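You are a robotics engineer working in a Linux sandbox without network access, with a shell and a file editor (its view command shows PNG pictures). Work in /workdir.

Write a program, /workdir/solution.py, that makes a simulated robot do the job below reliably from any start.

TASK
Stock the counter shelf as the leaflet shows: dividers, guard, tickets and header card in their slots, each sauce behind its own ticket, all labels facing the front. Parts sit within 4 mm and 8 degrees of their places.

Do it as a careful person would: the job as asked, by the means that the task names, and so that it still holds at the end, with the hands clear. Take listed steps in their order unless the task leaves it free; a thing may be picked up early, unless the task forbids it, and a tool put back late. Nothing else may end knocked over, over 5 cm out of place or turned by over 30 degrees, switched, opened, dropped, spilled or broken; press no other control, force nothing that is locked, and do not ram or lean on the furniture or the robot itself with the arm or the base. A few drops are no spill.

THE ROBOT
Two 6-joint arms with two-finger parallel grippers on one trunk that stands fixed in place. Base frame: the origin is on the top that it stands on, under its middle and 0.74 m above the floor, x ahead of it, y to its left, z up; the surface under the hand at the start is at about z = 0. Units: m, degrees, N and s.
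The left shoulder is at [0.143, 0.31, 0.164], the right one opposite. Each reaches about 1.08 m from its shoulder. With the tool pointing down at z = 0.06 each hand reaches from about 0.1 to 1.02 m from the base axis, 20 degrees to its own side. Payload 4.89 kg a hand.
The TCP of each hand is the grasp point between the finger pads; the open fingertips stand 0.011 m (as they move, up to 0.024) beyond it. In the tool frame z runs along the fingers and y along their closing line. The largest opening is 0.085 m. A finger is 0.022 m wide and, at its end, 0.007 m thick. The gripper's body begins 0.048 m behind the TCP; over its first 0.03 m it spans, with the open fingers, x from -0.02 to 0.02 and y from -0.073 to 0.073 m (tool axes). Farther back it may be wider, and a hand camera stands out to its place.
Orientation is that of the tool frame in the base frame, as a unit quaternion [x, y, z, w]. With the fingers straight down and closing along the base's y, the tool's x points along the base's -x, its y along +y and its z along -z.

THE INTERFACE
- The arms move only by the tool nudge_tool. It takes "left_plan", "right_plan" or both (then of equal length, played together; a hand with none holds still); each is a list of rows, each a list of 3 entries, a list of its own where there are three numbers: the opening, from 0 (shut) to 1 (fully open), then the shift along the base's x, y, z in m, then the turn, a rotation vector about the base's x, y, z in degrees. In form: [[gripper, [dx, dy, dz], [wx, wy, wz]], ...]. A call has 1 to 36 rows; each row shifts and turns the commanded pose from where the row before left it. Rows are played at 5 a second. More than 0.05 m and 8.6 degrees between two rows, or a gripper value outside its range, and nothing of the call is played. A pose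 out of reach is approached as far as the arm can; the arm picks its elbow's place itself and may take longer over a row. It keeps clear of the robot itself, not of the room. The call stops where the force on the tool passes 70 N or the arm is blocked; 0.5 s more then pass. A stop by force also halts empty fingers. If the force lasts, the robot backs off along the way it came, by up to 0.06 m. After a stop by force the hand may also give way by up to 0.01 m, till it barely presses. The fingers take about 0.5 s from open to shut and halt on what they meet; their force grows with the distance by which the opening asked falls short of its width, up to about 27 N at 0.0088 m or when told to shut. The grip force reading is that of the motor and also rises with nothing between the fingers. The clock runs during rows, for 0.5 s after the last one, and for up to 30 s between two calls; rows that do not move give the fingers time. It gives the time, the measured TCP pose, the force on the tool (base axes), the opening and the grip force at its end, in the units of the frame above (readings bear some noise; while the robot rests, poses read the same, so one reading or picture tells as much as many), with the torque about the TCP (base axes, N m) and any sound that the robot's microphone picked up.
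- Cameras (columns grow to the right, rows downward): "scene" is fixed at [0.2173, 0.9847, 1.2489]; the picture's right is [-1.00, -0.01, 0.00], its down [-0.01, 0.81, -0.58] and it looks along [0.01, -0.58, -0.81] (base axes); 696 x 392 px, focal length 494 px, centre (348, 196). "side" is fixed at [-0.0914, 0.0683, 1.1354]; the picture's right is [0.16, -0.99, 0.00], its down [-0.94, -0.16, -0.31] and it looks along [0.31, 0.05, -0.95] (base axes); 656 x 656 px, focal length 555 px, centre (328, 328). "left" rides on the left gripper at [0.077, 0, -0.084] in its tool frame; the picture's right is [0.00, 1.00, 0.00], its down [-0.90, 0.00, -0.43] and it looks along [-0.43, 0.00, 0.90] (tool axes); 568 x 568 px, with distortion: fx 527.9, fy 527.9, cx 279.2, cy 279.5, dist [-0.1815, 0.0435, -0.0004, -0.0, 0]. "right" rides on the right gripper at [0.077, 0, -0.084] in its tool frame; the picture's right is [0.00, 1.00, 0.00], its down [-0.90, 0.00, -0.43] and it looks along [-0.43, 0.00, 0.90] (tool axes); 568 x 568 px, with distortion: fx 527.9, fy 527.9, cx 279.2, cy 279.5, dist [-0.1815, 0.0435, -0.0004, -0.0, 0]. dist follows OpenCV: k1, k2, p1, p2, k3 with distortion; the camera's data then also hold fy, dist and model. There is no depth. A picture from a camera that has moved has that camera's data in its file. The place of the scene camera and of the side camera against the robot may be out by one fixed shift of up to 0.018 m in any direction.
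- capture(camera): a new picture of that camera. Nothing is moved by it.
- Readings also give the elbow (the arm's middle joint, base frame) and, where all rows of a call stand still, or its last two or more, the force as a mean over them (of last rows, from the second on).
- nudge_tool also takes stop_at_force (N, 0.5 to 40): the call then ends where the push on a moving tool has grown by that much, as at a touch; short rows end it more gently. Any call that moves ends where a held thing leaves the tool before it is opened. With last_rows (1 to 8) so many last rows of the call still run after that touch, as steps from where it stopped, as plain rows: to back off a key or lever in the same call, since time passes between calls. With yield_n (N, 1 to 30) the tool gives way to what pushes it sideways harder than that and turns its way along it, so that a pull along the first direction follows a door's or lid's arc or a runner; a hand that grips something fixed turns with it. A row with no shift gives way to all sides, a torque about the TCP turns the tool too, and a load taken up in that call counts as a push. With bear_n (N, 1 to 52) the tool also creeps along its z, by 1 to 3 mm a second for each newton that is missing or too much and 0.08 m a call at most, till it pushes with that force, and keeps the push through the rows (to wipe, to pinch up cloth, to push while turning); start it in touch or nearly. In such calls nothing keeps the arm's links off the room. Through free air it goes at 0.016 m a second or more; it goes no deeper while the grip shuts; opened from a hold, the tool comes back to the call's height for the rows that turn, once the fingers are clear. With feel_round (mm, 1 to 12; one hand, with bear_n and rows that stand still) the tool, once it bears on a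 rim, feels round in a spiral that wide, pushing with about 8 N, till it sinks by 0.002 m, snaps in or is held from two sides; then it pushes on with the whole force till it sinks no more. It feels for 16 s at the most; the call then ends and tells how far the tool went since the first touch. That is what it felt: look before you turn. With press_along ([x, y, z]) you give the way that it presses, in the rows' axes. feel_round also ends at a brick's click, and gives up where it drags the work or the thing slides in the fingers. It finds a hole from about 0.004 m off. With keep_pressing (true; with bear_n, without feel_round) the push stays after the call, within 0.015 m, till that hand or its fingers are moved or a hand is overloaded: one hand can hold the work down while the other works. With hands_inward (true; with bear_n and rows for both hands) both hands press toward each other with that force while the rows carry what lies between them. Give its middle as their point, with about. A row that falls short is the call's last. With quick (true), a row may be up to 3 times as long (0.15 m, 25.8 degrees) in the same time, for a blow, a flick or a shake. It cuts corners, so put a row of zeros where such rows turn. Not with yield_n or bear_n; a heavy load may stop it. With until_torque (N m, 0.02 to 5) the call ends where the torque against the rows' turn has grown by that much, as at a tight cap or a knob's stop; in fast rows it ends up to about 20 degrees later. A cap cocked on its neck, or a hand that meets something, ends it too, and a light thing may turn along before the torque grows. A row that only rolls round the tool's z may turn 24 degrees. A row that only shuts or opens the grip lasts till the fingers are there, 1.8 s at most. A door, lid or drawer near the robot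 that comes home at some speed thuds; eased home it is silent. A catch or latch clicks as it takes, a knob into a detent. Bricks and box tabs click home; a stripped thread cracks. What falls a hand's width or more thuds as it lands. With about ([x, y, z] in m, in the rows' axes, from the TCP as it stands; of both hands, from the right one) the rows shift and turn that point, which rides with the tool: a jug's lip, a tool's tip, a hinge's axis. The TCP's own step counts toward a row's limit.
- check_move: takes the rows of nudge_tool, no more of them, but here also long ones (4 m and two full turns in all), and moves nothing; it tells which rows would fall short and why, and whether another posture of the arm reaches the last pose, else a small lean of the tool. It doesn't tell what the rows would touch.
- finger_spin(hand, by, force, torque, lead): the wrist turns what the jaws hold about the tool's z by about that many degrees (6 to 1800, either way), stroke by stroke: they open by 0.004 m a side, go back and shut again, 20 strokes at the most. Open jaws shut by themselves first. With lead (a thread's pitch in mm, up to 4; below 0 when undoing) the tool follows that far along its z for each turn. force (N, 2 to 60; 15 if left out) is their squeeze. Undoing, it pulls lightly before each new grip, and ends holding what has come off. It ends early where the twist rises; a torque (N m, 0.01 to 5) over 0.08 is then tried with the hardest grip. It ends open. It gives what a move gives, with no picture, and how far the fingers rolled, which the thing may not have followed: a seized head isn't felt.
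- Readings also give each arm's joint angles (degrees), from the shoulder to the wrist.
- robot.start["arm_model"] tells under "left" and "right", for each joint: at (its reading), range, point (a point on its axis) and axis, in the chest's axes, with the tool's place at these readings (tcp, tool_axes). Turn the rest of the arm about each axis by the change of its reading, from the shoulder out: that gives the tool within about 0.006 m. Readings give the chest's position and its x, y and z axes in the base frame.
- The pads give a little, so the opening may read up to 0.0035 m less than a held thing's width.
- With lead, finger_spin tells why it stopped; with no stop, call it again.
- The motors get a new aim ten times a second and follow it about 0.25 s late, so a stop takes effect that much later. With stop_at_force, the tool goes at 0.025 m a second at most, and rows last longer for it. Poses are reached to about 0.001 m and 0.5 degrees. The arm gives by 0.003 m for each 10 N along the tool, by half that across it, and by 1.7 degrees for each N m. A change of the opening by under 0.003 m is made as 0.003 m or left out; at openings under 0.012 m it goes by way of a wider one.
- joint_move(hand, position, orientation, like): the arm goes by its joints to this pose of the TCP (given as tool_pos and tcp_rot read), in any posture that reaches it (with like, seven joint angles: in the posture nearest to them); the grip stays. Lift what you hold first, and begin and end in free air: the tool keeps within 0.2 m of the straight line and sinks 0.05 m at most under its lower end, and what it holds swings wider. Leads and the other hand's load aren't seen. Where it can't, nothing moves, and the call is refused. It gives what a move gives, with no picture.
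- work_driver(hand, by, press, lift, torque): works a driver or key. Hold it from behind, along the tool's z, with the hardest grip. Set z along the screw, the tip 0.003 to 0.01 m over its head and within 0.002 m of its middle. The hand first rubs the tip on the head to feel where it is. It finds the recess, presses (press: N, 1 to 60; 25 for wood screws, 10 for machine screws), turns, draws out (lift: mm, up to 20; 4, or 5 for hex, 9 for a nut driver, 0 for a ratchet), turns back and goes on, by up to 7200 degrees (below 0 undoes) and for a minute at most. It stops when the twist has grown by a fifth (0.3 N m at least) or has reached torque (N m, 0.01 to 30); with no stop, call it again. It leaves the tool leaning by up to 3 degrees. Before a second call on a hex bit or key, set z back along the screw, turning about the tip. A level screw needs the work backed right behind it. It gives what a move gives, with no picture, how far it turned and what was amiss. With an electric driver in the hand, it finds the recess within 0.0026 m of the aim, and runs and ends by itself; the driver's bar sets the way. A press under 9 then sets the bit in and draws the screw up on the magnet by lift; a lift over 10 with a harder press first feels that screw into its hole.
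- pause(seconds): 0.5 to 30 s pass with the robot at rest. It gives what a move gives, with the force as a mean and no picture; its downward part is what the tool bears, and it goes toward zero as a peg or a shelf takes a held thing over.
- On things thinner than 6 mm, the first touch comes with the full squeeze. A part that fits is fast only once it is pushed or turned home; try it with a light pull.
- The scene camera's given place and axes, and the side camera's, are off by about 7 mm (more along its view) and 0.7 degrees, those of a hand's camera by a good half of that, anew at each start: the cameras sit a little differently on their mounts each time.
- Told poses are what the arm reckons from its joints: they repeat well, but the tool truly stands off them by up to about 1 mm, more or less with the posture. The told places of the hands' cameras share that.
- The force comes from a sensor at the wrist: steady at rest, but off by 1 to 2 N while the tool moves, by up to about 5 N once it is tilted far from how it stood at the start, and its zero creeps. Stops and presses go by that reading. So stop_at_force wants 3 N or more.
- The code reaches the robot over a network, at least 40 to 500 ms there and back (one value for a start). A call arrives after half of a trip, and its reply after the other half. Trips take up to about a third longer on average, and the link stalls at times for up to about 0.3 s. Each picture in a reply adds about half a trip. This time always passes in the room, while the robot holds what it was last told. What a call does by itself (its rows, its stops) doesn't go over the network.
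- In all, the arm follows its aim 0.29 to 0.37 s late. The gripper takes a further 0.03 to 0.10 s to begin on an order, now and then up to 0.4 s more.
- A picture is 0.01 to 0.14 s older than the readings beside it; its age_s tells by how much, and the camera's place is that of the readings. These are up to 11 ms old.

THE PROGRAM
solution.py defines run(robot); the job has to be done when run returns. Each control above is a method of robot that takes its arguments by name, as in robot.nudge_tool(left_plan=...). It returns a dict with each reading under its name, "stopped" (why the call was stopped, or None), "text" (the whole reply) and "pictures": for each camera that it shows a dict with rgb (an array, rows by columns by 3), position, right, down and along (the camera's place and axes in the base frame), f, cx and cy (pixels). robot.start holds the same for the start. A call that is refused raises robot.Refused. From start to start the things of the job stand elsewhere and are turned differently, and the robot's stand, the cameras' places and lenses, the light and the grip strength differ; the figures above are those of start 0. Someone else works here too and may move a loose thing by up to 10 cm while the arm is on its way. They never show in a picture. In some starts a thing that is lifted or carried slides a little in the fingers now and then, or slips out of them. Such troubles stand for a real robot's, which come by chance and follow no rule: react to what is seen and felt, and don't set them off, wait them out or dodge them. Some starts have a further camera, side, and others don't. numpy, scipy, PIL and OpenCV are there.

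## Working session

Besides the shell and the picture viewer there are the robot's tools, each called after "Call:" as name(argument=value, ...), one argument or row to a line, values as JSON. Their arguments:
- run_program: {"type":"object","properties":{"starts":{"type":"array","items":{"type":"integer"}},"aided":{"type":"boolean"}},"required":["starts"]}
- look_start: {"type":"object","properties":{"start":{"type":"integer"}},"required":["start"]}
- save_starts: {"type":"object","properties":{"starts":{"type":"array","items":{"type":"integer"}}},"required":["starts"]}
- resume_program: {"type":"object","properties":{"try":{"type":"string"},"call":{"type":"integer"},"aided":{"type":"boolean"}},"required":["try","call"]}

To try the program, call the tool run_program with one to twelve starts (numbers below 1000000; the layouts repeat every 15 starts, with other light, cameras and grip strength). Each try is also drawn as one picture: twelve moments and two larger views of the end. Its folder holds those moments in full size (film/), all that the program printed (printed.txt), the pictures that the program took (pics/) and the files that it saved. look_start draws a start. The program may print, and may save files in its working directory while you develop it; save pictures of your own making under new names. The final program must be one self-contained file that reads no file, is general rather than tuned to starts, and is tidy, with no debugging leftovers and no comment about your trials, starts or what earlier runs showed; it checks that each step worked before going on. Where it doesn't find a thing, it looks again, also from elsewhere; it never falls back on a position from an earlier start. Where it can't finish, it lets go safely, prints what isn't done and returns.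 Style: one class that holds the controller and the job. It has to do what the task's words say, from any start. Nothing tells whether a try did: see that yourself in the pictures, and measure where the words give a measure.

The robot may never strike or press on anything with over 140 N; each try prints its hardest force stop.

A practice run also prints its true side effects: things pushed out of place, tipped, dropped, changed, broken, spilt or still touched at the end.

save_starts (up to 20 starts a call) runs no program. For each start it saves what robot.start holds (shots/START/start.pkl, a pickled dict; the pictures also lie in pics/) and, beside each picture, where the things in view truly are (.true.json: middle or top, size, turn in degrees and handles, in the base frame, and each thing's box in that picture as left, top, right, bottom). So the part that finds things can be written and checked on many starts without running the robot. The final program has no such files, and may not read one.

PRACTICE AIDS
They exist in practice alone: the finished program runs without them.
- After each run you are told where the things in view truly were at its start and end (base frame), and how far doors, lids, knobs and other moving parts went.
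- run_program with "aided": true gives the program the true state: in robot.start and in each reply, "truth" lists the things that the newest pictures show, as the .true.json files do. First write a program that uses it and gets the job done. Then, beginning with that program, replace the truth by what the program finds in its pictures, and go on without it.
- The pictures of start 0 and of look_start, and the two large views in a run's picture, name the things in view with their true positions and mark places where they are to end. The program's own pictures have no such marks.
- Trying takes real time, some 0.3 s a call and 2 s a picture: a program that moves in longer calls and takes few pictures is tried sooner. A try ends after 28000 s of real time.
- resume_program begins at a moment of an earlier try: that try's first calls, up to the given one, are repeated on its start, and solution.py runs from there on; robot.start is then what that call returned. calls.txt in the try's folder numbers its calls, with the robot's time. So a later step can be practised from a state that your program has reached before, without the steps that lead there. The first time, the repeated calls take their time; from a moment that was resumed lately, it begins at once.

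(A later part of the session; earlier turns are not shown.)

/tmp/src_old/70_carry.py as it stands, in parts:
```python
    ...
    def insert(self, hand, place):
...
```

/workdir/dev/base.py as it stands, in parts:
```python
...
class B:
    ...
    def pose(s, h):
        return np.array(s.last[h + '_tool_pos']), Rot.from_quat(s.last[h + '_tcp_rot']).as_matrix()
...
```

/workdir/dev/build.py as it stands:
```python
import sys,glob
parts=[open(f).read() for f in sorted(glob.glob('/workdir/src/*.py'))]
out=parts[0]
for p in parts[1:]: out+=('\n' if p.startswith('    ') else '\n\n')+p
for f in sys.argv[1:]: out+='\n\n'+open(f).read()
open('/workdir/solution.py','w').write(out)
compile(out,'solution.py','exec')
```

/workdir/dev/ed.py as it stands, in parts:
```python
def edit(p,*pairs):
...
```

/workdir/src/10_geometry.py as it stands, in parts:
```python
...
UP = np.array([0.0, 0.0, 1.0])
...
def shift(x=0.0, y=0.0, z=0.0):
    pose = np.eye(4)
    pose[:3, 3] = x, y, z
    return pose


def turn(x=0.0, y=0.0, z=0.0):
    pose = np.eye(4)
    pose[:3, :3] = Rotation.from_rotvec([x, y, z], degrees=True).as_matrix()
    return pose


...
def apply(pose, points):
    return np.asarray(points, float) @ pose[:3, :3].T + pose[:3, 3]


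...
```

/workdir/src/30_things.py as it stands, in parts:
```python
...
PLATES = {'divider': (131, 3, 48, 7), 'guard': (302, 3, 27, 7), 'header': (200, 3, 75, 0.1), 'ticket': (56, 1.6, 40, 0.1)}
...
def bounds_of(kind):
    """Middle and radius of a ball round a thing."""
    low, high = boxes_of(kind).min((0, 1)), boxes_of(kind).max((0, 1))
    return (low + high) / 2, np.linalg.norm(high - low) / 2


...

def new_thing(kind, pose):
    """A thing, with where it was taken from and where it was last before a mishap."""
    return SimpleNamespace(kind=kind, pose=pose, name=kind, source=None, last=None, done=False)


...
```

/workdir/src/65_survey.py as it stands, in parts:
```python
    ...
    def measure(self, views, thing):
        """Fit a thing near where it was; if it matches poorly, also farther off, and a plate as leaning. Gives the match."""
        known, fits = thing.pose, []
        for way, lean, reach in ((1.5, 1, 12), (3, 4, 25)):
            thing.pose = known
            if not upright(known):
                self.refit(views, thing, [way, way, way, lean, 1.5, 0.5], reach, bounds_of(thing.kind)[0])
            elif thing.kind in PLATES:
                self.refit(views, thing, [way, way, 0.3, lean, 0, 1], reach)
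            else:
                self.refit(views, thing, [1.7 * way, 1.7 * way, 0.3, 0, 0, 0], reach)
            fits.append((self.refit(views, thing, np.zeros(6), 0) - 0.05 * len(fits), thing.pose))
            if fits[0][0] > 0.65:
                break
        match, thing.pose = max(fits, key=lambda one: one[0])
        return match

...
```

```bash
cd /workdir; python3 - <<'E'
import sys;sys.path.insert(0,'dev')
from ed import edit
edit('30_things.py',("def new_thing(kind, pose):",'''def levelled(thing):
    """A thing's pose, made quite level if it is a plate that lies nearly so."""
    normal = thing.pose[:3, 1] * np.sign(thing.pose[2, 1])
    if thing.kind not in PLATES or normal[2] < np.cos(np.radians(5)):
        return thing.pose
    middle = apply(thing.pose, bounds_of(thing.kind)[0])
    return shift(*middle) @ turn(*np.degrees(np.cross(normal, UP))) @ shift(*-middle) @ thing.pose


def new_thing(kind, pose):'''))
edit('65_survey.py',("- 0.05 * len(fits), thing.pose))","- 0.05 * len(fits), levelled(thing)))"))
E
cat src/40_vision.py src/45_labels.py; sed -n 58,82p src/30_things.py
```

```text
# ---------------------------------------------------------------- finding things in pictures

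PLAN_STEP = 2.5
PLAN_X = np.arange(-100, 750, PLAN_STEP)
PLAN_Y = np.arange(-850, 850, PLAN_STEP)
PROFILE_STEP = 0.5
# The share of a glossy top that keeps its colour under the lamps.
GLARE = {'oyster': 0.6}


def eye_of(view):
    return view.camera @ twist(view.mount)


def to_pixels(view, local):
    """Pixels of points in the camera's frame; points that it can't see land far outside."""
    flat = local[..., :2] / np.maximum(local[..., 2:], 1.0)
    square = np.minimum(dot(flat, flat), 1.3)[..., None]
    pixels = flat * (1 + view.lens[0] * square + view.lens[1] * square ** 2) * view.focal + view.centre
    return np.clip(np.where(local[..., 2:] > 1, pixels, -1e4), -1e4, 1e4)


def project(view, points):
    return to_pixels(view, apply(invert(eye_of(view)), points))


def pick(image, pixels, mode=cv2.INTER_LINEAR):
    """The image's values at pixels (..., 2); zero outside."""
    flat = pixels.reshape(-1, 2).astype(np.float32)
    padded = np.pad(flat, ((0, -len(flat) % 512 + 512), (0, 0))).reshape(-1, 512, 2)
    values = cv2.remap(image, padded, None, mode).reshape(-1, *image.shape[2:])
    return values[:len(flat)].reshape(pixels.shape[:-1] + image.shape[2:])


def open_pixels(view, spheres):
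    """Mask of the pixels that the robot, given as spheres in the base frame, leaves open."""
    mask = np.zeros(view.rgb.shape[:2], np.uint8)
    mask[3:-3, 3:-3] = 1
    local = apply(invert(eye_of(view)), spheres[:, :3])
    rim = np.stack([np.cos(np.arange(14) * np.pi / 7), np.sin(np.arange(14) * np.pi / 7)], -1)
    for centre, radius in zip(local, spheres[:, 3]):
        if centre[2] > 1.2 * radius + 10:
            across = unit(np.cross(centre, [0.0, 1.0, 0.0]))
            outline = centre + radius * rim @ np.array([across, unit(np.cross(centre, across))])
            cv2.fillConvexPoly(mask, to_pixels(view, outline).astype(np.int32), 0)
    return mask


def covering(view, things):
    """Mask of the pixels that things cover."""
    mask = np.zeros(view.rgb.shape[:2], np.uint8)
    for thing in things:
        for low, high in boxes_of(thing.kind):
            pixels = project(view, apply(thing.pose, list(product(*zip(low, high)))))
            if np.abs(pixels).max() < 5000:
                cv2.fillConvexPoly(mask, cv2.convexHull(pixels.astype(np.int32)), 1)
    return mask


def without(views, things):
    """The views with these things blanked out."""
    return [SimpleNamespace(**{**vars(view), 'open': view.open & (1 - covering(view, things))}) for view in views]


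def in_sight(view, points, others, grow=-0.2):
    """Which points of the base frame the view shows, with other things in the way."""
    shown = pick(view.open, project(view, points), cv2.INTER_NEAREST) > 0
    eye = eye_of(view)[:3, 3]
    for other in others:
        back = invert(other.pose)
        shown[shown] = ~hides(other.kind, apply(back, points[shown]), apply(back, eye), grow)
    return shown


def edge_evidence(view, thing, others, reach, pivot):
    """Edge strength across each visible edge sample of a thing, and how the samples move in
    the picture with a twist of the thing about its pivot and with one of the camera."""
    seen = invert(eye_of(view)) @ thing.pose
    points, ways = edge_samples(thing.kind, invert(seen)[:3, 3])
    shown = in_sight(view, apply(thing.pose, points), [o for o in others if o is not thing])
    points, ways = points[shown], ways[shown] @ seen[:3, :3].T
    local = apply(seen, points)
    pixels = to_pixels(view, local)
    slopes = np.stack([(to_pixels(view, local + 0.01 * axis) - pixels) / 0.01 for axis in np.eye(3)], -1)
    along = unit(np.einsum('nij,nj->ni', slopes, ways))
    across = along[:, ::-1] * [-1, 1]
    pull = np.einsum('ni,nij->nj', across, slopes)
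    own = pull @ seen[:3, :3]
    offsets = np.arange(-reach - 2, reach + 2.01, PROFILE_STEP)
    track = pixels[:, None] + offsets[:, None] * across[:, None]
    colour = sum(pick(view.smooth, track + s * along[:, None]) for s in (-1.2, 0, 1.2)) / 3
    change = np.linalg.norm(colour[:, 2:] - colour[:, :-2], axis=2) * pick(view.open, track[:, 1:-1], cv2.INTER_NEAREST)
    level = cv2.blur(colour.mean(2)[:, 1:-1], (21, 1)) + 25 if len(points) else change
    return SimpleNamespace(
        view=view, thing=thing, offsets=offsets[1:-1], change=change, strength=change / (change + 0.09 * level),
        by_thing=np.c_[own, np.radians(np.cross(points - pivot, own))],
        by_mount=-np.c_[pull, np.radians(np.cross(local, pull))])


def vote(evidence, spread):
    """The twist, of about this spread, that lays most edge samples on edges."""
    moves = np.concatenate([e.by_thing for e in evidence])
    strength = np.concatenate([e.strength for e in evidence]).astype(np.float32)
    if len(moves) < 5:
        return np.zeros(6)
    few = np.arange(0, len(moves), len(moves) // 700 + 1)
    moves, strength = moves[few], strength[few]
    random = np.random.default_rng(0)
    trials = random.normal(size=(2500, 6))
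    for blur, scatter in ((3.0, 0.25), (2.0, 0.12), (1.2, 0.05), (0.8, 0.02), (0.6, 0.0)):
        ridge = cv2.GaussianBlur(strength, (0, 1), blur / PROFILE_STEP) - 0.7 * cv2.GaussianBlur(strength, (0, 1), 12)
        index = np.rint(((trials * spread) @ moves.T - evidence[0].offsets[0]) / PROFILE_STEP).astype(int)
        inside = (index >= 0) & (index < strength.shape[1])
        score = (ridge[np.arange(len(moves)), index * inside] * inside).mean(1) - 0.001 * dot(trials, trials)
        best = trials[np.argsort(-score)[:60]]
        trials = np.r_[best, np.repeat(best, 15, 0) + scatter * random.normal(size=(900, 6))]
    return best[0] * spread


def nearest_edges(evidence, expected, width):
    """Offset and weight of the likeliest edge for each sample."""
    change = evidence.change
    left, middle, right = change[:, :-2], change[:, 1:-1], change[:, 2:]
    peak = (middle >= left) & (middle > right)
    offsets = evidence.offsets[1:-1] + PROFILE_STEP * peak * (right - left) / np.maximum(4 * middle - 2 * (left + right), 1e-6)
    strength = evidence.strength[:, 1:-1] * peak
    best = (strength * np.exp(-0.5 * ((offsets - expected[:, None]) / width) ** 2)).argmax(1)
    rows = np.arange(len(best))
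    return offsets[rows, best], np.clip(2.5 * strength[rows, best] - 0.4, 0, 1)


def fit(views, things, others, spread, reach=0, pivot=(0, 0, 0), calibrate=False):
    """Move things until their edges lie on those of the views. Each may twist by about spread
    round its pivot, and is first sought within reach pixels; calibrate frees the cameras' mounts.
    Gives, for each thing, the number of edge samples in sight and the share of them that match."""
    spread, pivot = np.maximum(np.array(spread, float), 1e-4), np.array(pivot, float)
    mounts = list({id(v.mount): v.mount for v in views}.values()) if calibrate else []
    starts = [thing.pose @ shift(*pivot) for thing in things]
    sigma = np.concatenate([spread] * len(things) + [[3, 3, 3, 0.4, 0.4, 0.4]] * len(mounts))
    for width in ([0] if reach else []) + [2.0, 1.3, 1.0] + [1.0] * 2 * calibrate:
        blocks, result = [], []
        for k, thing in enumerate(things):
            evidence = [edge_evidence(v, thing, others, reach if width == 0 else 5, pivot) for v in views]
            guess = vote(evidence, spread) if width == 0 and not calibrate else np.zeros(6)
            count = matched = 0
            for e in evidence:
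                if width == 0 and calibrate:
                    guess = vote([e], np.hypot(spread, [3, 3, 3, 0.2, 0.2, 0.4]))
                offsets, weight = nearest_edges(e, e.by_thing @ guess, width or 1.5)
                rows = np.zeros((len(offsets), len(sigma)))
                rows[:, 6 * k:6 * k + 6] = e.by_thing
                for m, mount in enumerate(mounts, len(things)):
                    rows[:, 6 * m:6 * m + 6] = e.by_mount * (e.view.mount is mount)
                blocks.append((rows, offsets, weight, offsets - e.by_thing @ guess))
                count, matched = count + len(offsets), matched + (weight * (np.abs(offsets) < 1.2)).sum()
            result.append((count, matched / max(count, 1)))
        rows, offsets, weight, error = (np.concatenate(part) for part in zip(*blocks))
        state = np.concatenate([untwist(invert(s) @ t.pose @ shift(*pivot)) for s, t in zip(starts, things)] + mounts)
        for _ in range(8):
            trust = 0.5 * weight / (1 + (error / (0.5 * (width or 3))) ** 2) ** 2
            step = np.linalg.solve(rows.T @ (rows * trust[:, None]) + np.diag(sigma ** -2),
                                   rows.T @ (trust * offsets) - state / sigma ** 2)
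            error = offsets - rows @ step
        for k, thing in enumerate(things):
            thing.pose = thing.pose @ shift(*pivot) @ twist(step[6 * k:6 * k + 6]) @ shift(*-pivot)
        for m, mount in enumerate(mounts, len(things)):
            mount += step[6 * m:6 * m + 6]
    return result


def finger_offset(view):
    """How far to the side of the tool's middle the fingers stand, when they are nearly shut."""
    y, z = np.meshgrid(np.arange(-15, 15.01, 0.1), np.arange(-6, 21))
    strip = np.log(pick(view.smooth, project(view, apply(view.tool, np.stack([11 + 0 * y, y, z], -1)))).mean(2) + 10)
    slopes = np.tanh(np.diff(strip, axis=1) / 0.04) * np.exp(-0.5 * (y[:, 1:] / 6) ** 2)
    return 0.05 * np.argmin(sum(np.convolve(row, row) for row in slopes)) - 14.95


def plan_layer(views, height):
    """Mean colour and edge direction (as a doubled angle) that the views give for a level plane."""
    x, y = np.meshgrid(PLAN_X, PLAN_Y, indexing='ij')
    points = np.stack([x, y, np.full_like(x, height)], -1)
    total = np.zeros(x.shape + (6,), np.float32)
    for view in views:
        pixels = project(view, points).astype(np.float32)
        away = eye_of(view)[:3, 3] - points
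        shown = cv2.erode(cv2.remap(view.open, pixels, None, cv2.INTER_NEAREST), np.ones((5, 5), np.uint8))
        weight = shown * (away[..., 2] ** 2 / dot(away, away)) ** 2
        colour = np.log(cv2.remap(view.smooth, pixels, None, cv2.INTER_LINEAR) / view.white + 0.05)
        dx, dy = cv2.Sobel(colour, -1, 0, 1) / 8, cv2.Sobel(colour, -1, 1, 0) / 8
        scale = dot(dx, dx) + dot(dy, dy) + 0.012
        total += np.dstack([colour, (dot(dy, dy) - dot(dx, dx)) / scale, -2 * dot(dx, dy) / scale,
                            np.ones_like(x)]) * weight[..., None]
    return total[..., :3] / (total[..., 5:] + 1e-6), total[..., 3:5] / (total[..., 5:] + 0.1)


def level_edges(parts):
    """The nearly level edges that show from above, of (kind, pose) parts, grouped by height."""
    eye = np.array([0, 0, 3000.0])
    samples = []
    for kind, pose in parts:
        points, ways = edge_samples(kind, apply(invert(pose), eye))
        points, ways = apply(pose, points), ways @ pose[:3, :3].T
        samples.append(np.c_[points, np.arctan2(ways[:, 1], ways[:, 0])][np.abs(ways[:, 2]) < 0.55])
    samples = np.concatenate(samples)
    level = np.rint(samples[:, 2] / 14)
    return [samples[level == k] for k in np.unique(level) if (level == k).sum() > 0.03 * len(samples)]


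def plan_scores(views, parts, yaws):
    """For each yaw, how well the level edges of the parts fit at each point of the plan."""
    groups = level_edges(parts)
    every = sum(map(len, groups)) // 220 + 1
    pad = 130
    scores = np.zeros((len(yaws), len(PLAN_X), len(PLAN_Y)), np.float32)
    for group in groups:
        field = cv2.GaussianBlur(plan_layer(views, np.median(group[:, 2]))[1], (0, 0), 0.7)
        field = np.pad(np.moveaxis(field, 2, 0), ((0, 0), (pad, pad), (pad, pad)))
        for score, yaw in zip(scores, yaws):
            cells = np.rint(apply(turn(z=yaw), group[::every, :3]) / PLAN_STEP).astype(int) + pad
            for (i, j, _), angle in zip(cells, 2 * (group[::every, 3] + np.radians(yaw))):
                for channel, weight in zip(field, (np.cos(angle), np.sin(angle))):
                    cv2.scaleAdd(channel[i:i + len(PLAN_X), j:j + len(PLAN_Y)], float(weight), score, score)
    return scores / sum(len(group[::every]) for group in groups)


def plan_disc(middle, radius):
    return np.hypot(PLAN_X[:, None] - middle[0], PLAN_Y - middle[1]) < radius


def plan_peaks(scores, yaws, count, apart):
    """The best few (score, pose) of a plan, at least so far apart."""
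    best, peaks = scores.max(0), []
    for _ in range(count):
        i, j = np.unravel_index(best.argmax(), best.shape)
        peaks.append((float(best[i, j]), stand(PLAN_X[i], PLAN_Y[j], yaws[scores[:, i, j].argmax()])))
        cv2.circle(best, (int(j), int(i)), int(apart / PLAN_STEP), -1.0, -1)
    return peaks


def sauce_likeness(kind, colour):
    """How well colours (logarithms, against white) suit the top of a sauce, from 0 to 1."""
    red, blue, light = colour[..., 0] - colour[..., 1], colour[..., 2] - colour[..., 1], colour.mean(-1)
    limits = {'peanut': [(light + 0.65) / 0.25, (0.2 - np.abs(red)) / 0.08],
              'sesame': [(-red - 0.1) / 0.15],
              'hot pot': [(red - 0.2) / 0.15, (red + 1.3 * blue) / 0.2, (light + 1.9) / 0.3],
              'oyster': [(-1.0 - light) / 0.3, (red + 0.15) / 0.1]}[kind]
    return np.clip(np.min(limits, axis=0), 0, 1)


def jar_peaks(views, kind, count, middle, radius):
    """The likeliest (score, pose) for an upright jar of a kind within a radius of a point and at its level."""
    height = 101 if kind == 'oyster' else size_of(kind)[2]
    colour, field = plan_layer(views, middle[2] + height)
    x, y = np.mgrid[-14:15, -14:15] * PLAN_STEP
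    ring = np.exp(-0.5 * ((np.hypot(x, y) - 25.5) / 2.5) ** 2)
    disc = 1.0 * (np.hypot(x, y) < 21)
    angle = 2 * np.arctan2(y, x) + np.pi
    edge = sum(cv2.filter2D(field[..., k], -1, ring * wave(angle) / ring.sum()) for k, wave in enumerate((np.cos, np.sin)))
    inside = cv2.filter2D(sauce_likeness(kind, colour), -1, disc / disc.sum())
    scores = edge * np.minimum(inside / GLARE.get(kind, 1), 1) ** 2 * plan_disc(middle, radius)
    peaks = plan_peaks(scores[None], [0.0], count, 45)
    return [(score, shift(z=middle[2]) @ pose) for score, pose in peaks]
# ---------------------------------------------------------------- reading labels, tickets and the leaflet

TURNS = np.arange(0, 360, 2.0)


def ring_blur(sigma):
    weights = np.exp(-0.5 * (wrap(TURNS[:, None] - TURNS) / sigma) ** 2)
    return (weights / weights.sum(0)).astype(np.float32)


def height_blur(heights, sigma):
    weights = np.exp(-0.5 * ((heights[:, None] - heights) / sigma) ** 2)
    return (weights / weights.sum(1, keepdims=True)).astype(np.float32)


def tones(colours, floor):
    """Lightness, red against blue and green against both, as logarithms, of colours (3, ...)."""
    return np.tensordot(np.float32([[0.3, 0.59, 0.11], [1, 0, -1], [-0.5, 1, -0.5]]), np.log(colours + floor), 1)


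@lru_cache(maxsize=None)
def label_sketch(kind):
    """Heights on a label, and its tones by turn of the jar, tone, height and angle."""
    heights = np.arange(LABELS[kind][0][2] + 2, LABELS[kind][0][3] - 1.5, 1.5)
    sketch = np.zeros((len(heights), len(TURNS), 3), np.float32)
    for begin, end, foot, top, colour in LABELS[kind]:
        sketch[np.ix_((heights > foot) & (heights < top), (TURNS - begin) % 360 <= end - begin)] = colour
    sketch = 0.85 * tones(height_blur(heights, 1.5) @ np.moveaxis(sketch, 2, 0) @ ring_blur(2.5), 16)
    return heights, np.array([np.roll(sketch, k, 2) for k in range(len(TURNS))])


def label_scores(view, jar, others):
    """How much speaks, in a view, for each further turn of a jar about its axis. Shade and colour cast are allowed for."""
    heights, sketches = label_sketch(jar.kind)
    out = np.c_[np.sin(np.radians(TURNS)), -np.cos(np.radians(TURNS)), 0 * TURNS]
    points = apply(jar.pose, size_of(jar.kind)[0] / 2 * out + heights[:, None, None] * UP)
    way = apply(invert(jar.pose), eye_of(view)[:3, 3]) - apply(invert(jar.pose), points)
    weight = np.clip(4 * (dot(unit(way), out) - 0.12), 0, 1) * np.clip(3 * dot(unit(way[..., :2]), out[:, :2]) - 0.6, 0, 1)
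    weight[weight > 0] *= in_sight(view, points[weight > 0], [o for o in others if o is not jar], 1.0)
    weight = (weight * np.minimum(350 / np.linalg.norm(way, axis=-1), 1.3) ** 2).astype(np.float32)
    if not weight.any():
        return np.zeros(len(TURNS))
    seen = np.moveaxis(pick(view.smooth, project(view, points)), 2, 0)
    seen = (seen * weight) @ ring_blur(2.5) / (weight @ ring_blur(2.5) + 1e-6)
    shown = weight.any(0)
    misfit = tones(seen, 0.13 * np.average(seen[1], weights=weight) + 0.1)[..., shown] - sketches[..., shown]
    weight, down, across = weight[:, shown], height_blur(heights, 8), ring_blur(15)[np.ix_(shown, shown)]
    shade = down @ (misfit[:, 0] * weight) @ across / (down @ weight @ across + 1e-6)
    cast = 0.5 * (misfit[:, 1:] * weight).sum((2, 3), keepdims=True) / weight.sum()
    error = (misfit[:, 0] - shade) ** 2 + 0.2 * ((misfit[:, 1:] - cast) ** 2).sum(1)
    return -0.0225 * (weight * np.log1p(error / 0.0225)).sum((1, 2))


def best_turn(scores):
    """The turn that most speaks for, and its lead over any turn well apart from it."""
    best = scores.argmax()
    left, middle, right = scores[np.arange(best - 1, best + 2) % len(scores)]
    angle = TURNS[best] + (right - left) / max(2 * middle - left - right, 1e-6)
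    return wrap(angle), middle - scores[np.abs(wrap(TURNS - angle)) > 25].max()


def colour_at(views, thing, points, others):
    """The middling colour (logarithms, against white) at points of a thing, or None where few of them show."""
    points = apply(thing.pose, points)
    seen = [pick(view.smooth, project(view, points[in_sight(view, points, [o for o in others if o is not thing])])) / view.white
            for view in views]
    seen = np.concatenate([np.zeros((0, 3))] + seen)
    return np.log(np.median(seen, 0) + 0.04) if len(seen) > len(points) / 6 else None


def ticket_sauce(view, ticket, others):
    """The sauce that a ticket is for, or None where its colours don't tell."""
    ground, *colours = [colour_at([view], ticket, [(x, -0.8, z) for x, z in product(*patch)], others) for patch in TICKET_PATCHES]
    shown = [k for k, colour in enumerate(colours) if colour is not None]
    if ground is None or len(shown) < 2:
        return None
    misfits = sorted((sum(np.sum((colours[k] - ground - known[k]) ** 2) for k in shown), sauce)
                     for sauce, known in TICKET_COLOURS.items())
    return misfits[0][1] if misfits[0][0] < 0.6 * misfits[1][0] else None


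def semblance(views, thing, others):
    """How much the colour of a jar's top, or of the foot of a card that lies face up, speaks for its pose: -1 to 1."""
    length, _, height = size_of(thing.kind)
    if thing.kind in JARS:
        colour = colour_at(views, thing, list(product((-4, 0, 4), (-4, 0, 4), [height - 7])), others)
        return 0 if colour is None else 2 * sauce_likeness(thing.kind, colour) - 1
    if thing.kind not in ('ticket', 'header') or thing.pose[2, 1] > -0.5:
        return 0
    colour = colour_at(views, thing, list(product(length * np.array([-0.47, -0.21, 0.47]), [0], range(3, 12, 2))), others)
    return 0 if colour is None else np.clip(3 * (colour[:2].min() - colour[2] - 0.7), -1, 1)


def lane_order(colours):
    """The sauces whose tops have these colours, or None where another order would suit nearly as well."""
    orders = sorted((sum(map(sauce_likeness, order, colours)), order) for order in permutations(SAUCES))
    return orders[-1][1] if orders[-1][0] > orders[-2][0] + 0.8 else None
                     (189, 230, 27, 40, (135, 125, 105)), (-24, 24, 42, 46, (130, 165, 130)), (-40, 40, 28, 40, (160, 180, 145)),
                     (-46, 46, 21, 25, (110, 150, 120)), (-14, 14, 9, 16, (185, 185, 140)),
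                     (52, 67, 7, 48, (100, 125, 90)), (-67, -52, 7, 48, (100, 125, 90))],
          'hot pot': [(0, 360, 7, 65, (220, 200, 160)), (123, 177, 15, 57, (185, 168, 135)), (191, 233, 35, 54, (135, 120, 100)),
                      (-24, 24, 56, 61, (185, 168, 135)), (-40, 40, 40, 49, (160, 147, 118)), (-45, 45, 28, 32, (190, 173, 138)),
                      (-60, 60, 7, 16, (55, 68, 75)), (0, 60, 7, 20, (55, 68, 75)),
                      (-21, 21, 15, 21, (180, 110, 55)), (-14, 14, 10, 15, (180, 110, 55))],
          'oyster': [(0, 360, 49, 99, (210, 190, 145)), (-118, 118, 49, 61, (45, 70, 100)), (123, 176, 55, 93, (180, 165, 128)),
                     (189, 227, 73, 90, (125, 115, 90)), (-24, 24, 91, 96, (180, 165, 125)), (-29, 29, 76, 88, (130, 122, 108)),
                     (-45, 45, 67, 71, (175, 158, 122)), (-18, 18, 53, 62, (170, 155, 125))]}
# Patches of a ticket (x, z): its yellow ground, its band, and the top and the body of its little picture.
TICKET_PATCHES = [((-26, -12, -11, 26), range(3, 23, 2)), ((-26, -24.5, -23, -21.5, 21.5, 23, 24.5, 26), (29, 31, 33, 35, 37)),
                  ((-21, -19, -17), (18, 19, 20)), ((-21, -19, -17), (8, 9, 10))]
# The colours of the last three on each sauce's ticket, as logarithms against the ground.
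TICKET_COLOURS = {'peanut': [(-0.45, -0.77, -0.08), (-0.05, -0.04, 0.73), (-0.42, -0.72, -0.04)],
                  'sesame': [(-0.94, -0.47, 0.39), (-0.83, -0.45, 0.36), (-0.84, -0.3, 0.52)],
                  'hot pot': [(-0.35, -0.92, -0.15), (-0.27, -0.77, -0.06), (0.04, 0.06, 0.9)],
                  'oyster': [(-1.1, -0.82, 0.48), (-0.06, -0.05, 0.76), (-0.94, -0.93, 0.02)]}

# How far below its top the fingertips reach on a plate, or the pads bear on a jar.
GRIP_DEPTH = {'divider': 26, 'guard': 13.5, 'header': 40, 'ticket': 12, 'peanut': 8, 'sesame': 8, 'hot pot': 8, 'oyster': 20}
GRIP_OFFSETS = {'divider': (0, -15, 15, -30, 30), 'guard': (0, -20, 20, -38, 38), 'header': (0, -25, 25, -50, 50),
                'ticket': (0, -8, 8, -16, 16)}
# How far above its place a thing is clear of every rim round it.
RIM = {'divider': 10, 'guard': 50, 'header': 16, 'ticket': 20, **dict.fromkeys(SAUCES, 48)}
```

```bash
cd /workdir; cp -r src /tmp/src_pre_tidy; python3 dev/build.py; awk 'length>120 {print FILENAME":"FNR": "length}' src/*.py | wc -l; awk 'length>120 {printf "%s:%d:%s\n", substr(FILENAME,5,2), FNR, $0}' src/*.py; python3 -m pyflakes solution.py 2>&1 | head; python3 - <<'E'
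import ast,re,collections
s=open('/workdir/solution.py').read();t=ast.parse(s)
names=[n.name for n in ast.walk(t) if isinstance(n,ast.FunctionDef)]+[x.id for n in t.body if isinstance(n,ast.Assign) for x in ast.walk(n.targets[0]) if isinstance(x,ast.Name)]
print([n for n in names if len(re.findall(r'\b'+n+r'\b',s))<2])
E
```

```text
63
30:44:PLATES = {'divider': (131, 3, 48, 7), 'guard': (302, 3, 27, 7), 'header': (200, 3, 75, 0.1), 'ticket': (56, 1.6, 40, 0.1)}
30:46:SQUAT = ([(0, 22), (4, 25.9), (54, 25.9), (61, 22.7), (63.8, 22.7), (63.9, 25.1), (79, 25.1), (80, 24.3)], (7.7, 49.5, 64, 79.5))
30:54:LABELS = {'peanut': [(0, 360, 7, 48, (110, 58, 25)), (119, 241, 10, 45, (225, 210, 170)), (123, 176, 12, 43, (195, 182, 148)),
30:55:                     (189, 230, 27, 40, (135, 128, 105)), (-25, 25, 41, 46, (150, 100, 70)), (-38, 38, 28, 40, (170, 130, 98)),
30:57:          'sesame': [(0, 360, 7, 48, (65, 125, 95)), (119, 241, 10, 45, (215, 195, 155)), (123, 176, 21, 43, (185, 168, 135)),
30:58:                     (189, 230, 27, 40, (135, 125, 105)), (-24, 24, 42, 46, (130, 165, 130)), (-40, 40, 28, 40, (160, 180, 145)),
30:61:          'hot pot': [(0, 360, 7, 65, (220, 200, 160)), (123, 177, 15, 57, (185, 168, 135)), (191, 233, 35, 54, (135, 120, 100)),
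30:62:                      (-24, 24, 56, 61, (185, 168, 135)), (-40, 40, 40, 49, (160, 147, 118)), (-45, 45, 28, 32, (190, 173, 138)),
30:65:          'oyster': [(0, 360, 49, 99, (210, 190, 145)), (-118, 118, 49, 61, (45, 70, 100)), (123, 176, 55, 93, (180, 165, 128)),
30:66:                     (189, 227, 73, 90, (125, 115, 90)), (-24, 24, 91, 96, (180, 165, 125)), (-29, 29, 76, 88, (130, 122, 108)),
30:69:TICKET_PATCHES = [((-26, -12, -11, 26), range(3, 23, 2)), ((-26, -24.5, -23, -21.5, 21.5, 23, 24.5, 26), (29, 31, 33, 35, 37)),
30:78:GRIP_DEPTH = {'divider': 26, 'guard': 13.5, 'header': 40, 'ticket': 12, 'peanut': 8, 'sesame': 8, 'hot pot': 8, 'oyster': 20}
40:125:    offsets = evidence.offsets[1:-1] + PROFILE_STEP * peak * (right - left) / np.maximum(4 * middle - 2 * (left + right), 1e-6)
40:259:    edge = sum(cv2.filter2D(field[..., k], -1, ring * wave(angle) / ring.sum()) for k, wave in enumerate((np.cos, np.sin)))
45:33:    """How much speaks, in a view, for each further turn of a jar about its axis. Shade and colour cast are allowed for."""
45:38:    weight = np.clip(4 * (dot(unit(way), out) - 0.12), 0, 1) * np.clip(3 * dot(unit(way[..., :2]), out[:, :2]) - 0.6, 0, 1)
45:65:    seen = [pick(view.smooth, project(view, points[in_sight(view, points, [o for o in others if o is not thing])])) / view.white
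45:73:    ground, *colours = [colour_at([view], ticket, [(x, -0.8, z) for x, z in product(*patch)], others) for patch in TICKET_PATCHES]
45:90:    colour = colour_at(views, thing, list(product(length * np.array([-0.47, -0.21, 0.47]), [0], range(3, 12, 2))), others)
62:55:        bare = self.room(hand, joints, **{**setting, 'load': None, 'skip': setting['load'][:1]}) if setting['load'] else room
62:61:        """Lists of corner postures from one posture to another: ever higher ones, one with the arm upright, then some aside."""
62:123:        onward = next(self.routes(hand, shift(z=LIFT) @ start, hover_over(thing.kind, goal) @ grasp, load=load, **setting), None)
62:155:                return SimpleNamespace(thing=thing, hand=HANDS[side], grasp=grasps[best], goal=goal, way=way, pinch=None)
62:161:        """The nearest pose in which a fallen plate lies on the ribs of a holder, so that the fingers reach well round it."""
62:167:            if (min(distance_to(other, rim).min() for other in others) > 2 and not any(stands_at(t, pose) for t in others)
62:179:        back = {giver: joints_for(giver, poses @ pinch @ shift(z=-APART)), taker: joints_for(taker, poses @ shift(z=APART) @ grasp)}
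62:183:            if all(self.room(hand, back[hand][[k]], FULL_OPENING, idle=near[OTHER[hand]][k])[0] > ROOMY for hand in HANDS):
62:196:                    cost += 20 * (thing.pose @ pinch)[2, 2] + np.linalg.norm(pinch[:3, 3] - bounds_of(thing.kind)[0]) / 20
62:207:                    return SimpleNamespace(thing=thing, hand=hand, grasp=grasp, goal=goal, way=way, pinch=pinch, meeting=meeting)
63:5:        return [[opening / FULL_OPENING, (move / 1000).round(7).tolist(), spin.round(5).tolist()] for move, spin in steps]
63:99:            if back is not None and np.abs(back[-1] - up[0]).max() < 12 and self.room(hand, back, **setting).min() > SEATED:
64:12:            links, fingers = arm_spheres(arm, self.joints(arm)) * [1, 1, 1, 0.92], hand_spheres(round(self.opening(arm)))
64:28:        cost = 100 * dot(astray, astray) + poses[:, 2, 1] ** 2 + (1 + poses[:, 2, 2]) ** 2 + ((wrists[:, 2] - now[5]) / 500) ** 2
64:62:        cost = np.abs(wishes[:, 1]) / 12 + 4 * wishes[:, 2] + np.abs(joints - self.posture(hand)).max(1, initial=0) / 150
64:77:        return [shoot(hand) for yaw in yaws if self.face(hand, target, distance, [yaw_of(thing.pose) + yaw], slant, thing)]
64:99:                 if self.face(hand, apply(self.shelf.pose, [-15, y, 60]), distance, [heading + yaw], subject=self.shelf)]
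65:35:            if score > 0.05 and all(distance_to(other, pose[:3, 3] + 20 * UP) > 12 for other in self.things if other.kind in JARS):
65:48:                    self.things += self.find_jars(views, kind, self.missing(kind), apply(self.fixture['tray'].pose, 4 * UP), radius)
65:89:            colours = [colour_at(views, leaflet, [(x + a, y, z + b) for x, y, z in lane for a, b in product((-4, 0, 4), repeat=2)],
65:111:        """Fit a thing near where it was; if it matches poorly, also farther off, and a plate as leaning. Gives the match."""
65:131:        for pose in [known] + [pose for pose in holders if not any(stands_at(other, pose) for other in self.riders(rack))]:
65:152:        """Match and pose of a dropped thing, turned the way round that its corners, its colours and its last pose suggest."""
65:180:        return [plate for plate in self.riders(self.fixture['rack']) if plate.kind in PLATES and not self.find_plate(views, plate)]
65:183:        """Tells whether a ticket can be read. If it is not the one that it was taken for, it trades names with that one."""
65:200:        """Find the sauces on the tray and which way their labels face. Those that don't show are sought where they were."""
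65:214:            if self.missing(jar.kind) and not any(stands_at(other, jar.pose) for other in jars) and self.find_astray(jar):
70:16:        match = self.refit(views, thing, [1, 1, 0, 0, 0, 0.3], 8) if thing.kind == 'rack' else self.measure(views, thing)
70:18:        least = 0.3 if thing.kind not in PLATES else 0.45 if any(failed.thing is thing for failed in self.failures) else 0.65
70:28:        """Shut the fingers on a fallen thing, as low down as they go; on a plate just enough, lest they ride over it."""
70:55:        require(self.creep(hand, thing.pose @ shift(z=45) @ plan.grasp) and self.creep(hand, thing.pose @ plan.grasp, 4, 3),
70:80:        """Fit a held thing, from a guess of its pose, to the views of its own hand and of the other. Gives the match."""
70:96:        guess = own.tool @ (shift(y=finger_offset(own)) @ invert(squared(grasp)) if thing.kind in PLATES else invert(grasp))
70:114:        for farther, aside, lower, least in ((0, 0, 0, 0.57), (60, 25, -10, 0.57), (60, -25, 5, 0.45), (0, 0, -15, 0.3)):
70:125:        """Lower the held thing till it bears, more firmly once it is in a slot of this depth. Tells whether it is down."""
70:147:        down = self.approach(hand, shift(z=RIM[plate.kind] + 3) @ entry @ grasp) and self.slot_in(hand, goal, SLOT[plate.kind])
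70:153:        """The guard barely fits between the side walls: dip one end, feel for the wall, and slot it in by that measure."""
70:183:        return (self.creep(hand, shift(z=RIM[jar.kind] + 10) @ goal @ grasp) and self.approach(hand, shift(z=14) @ goal @ grasp)
70:219:        require(self.follow(hand, chain(ways, [np.r_[[self.posture(hand)], plan.way[1:]]])), f'no way with the {thing.name}')
80:6:        free = [pose for pose in places if not any(stands_at(other, pose) for other in self.things if other is not thing)]
80:36:            pose = shift(*apply(turn(z=heading), [way, 0, 0])) @ rack.pose @ shift(*middle) @ turn(z=angle) @ shift(*-middle)
80:37:            if room(pose) >= least and np.linalg.norm(apply(pose - self.rack_home, [middle, 0 * middle]), axis=1).max() < 42:
80:62:                        best = gain.sum(), pose, hand, grasps[np.argmin(np.where(room > TIGHT, costs + 30 / room, np.inf))]
80:104:            hopeful = [thing for thing in things if sum(failed.thing.name == thing.name for failed in self.failures) < 6]
python3.13: No module named pyflakes
['run', '__init__']
```

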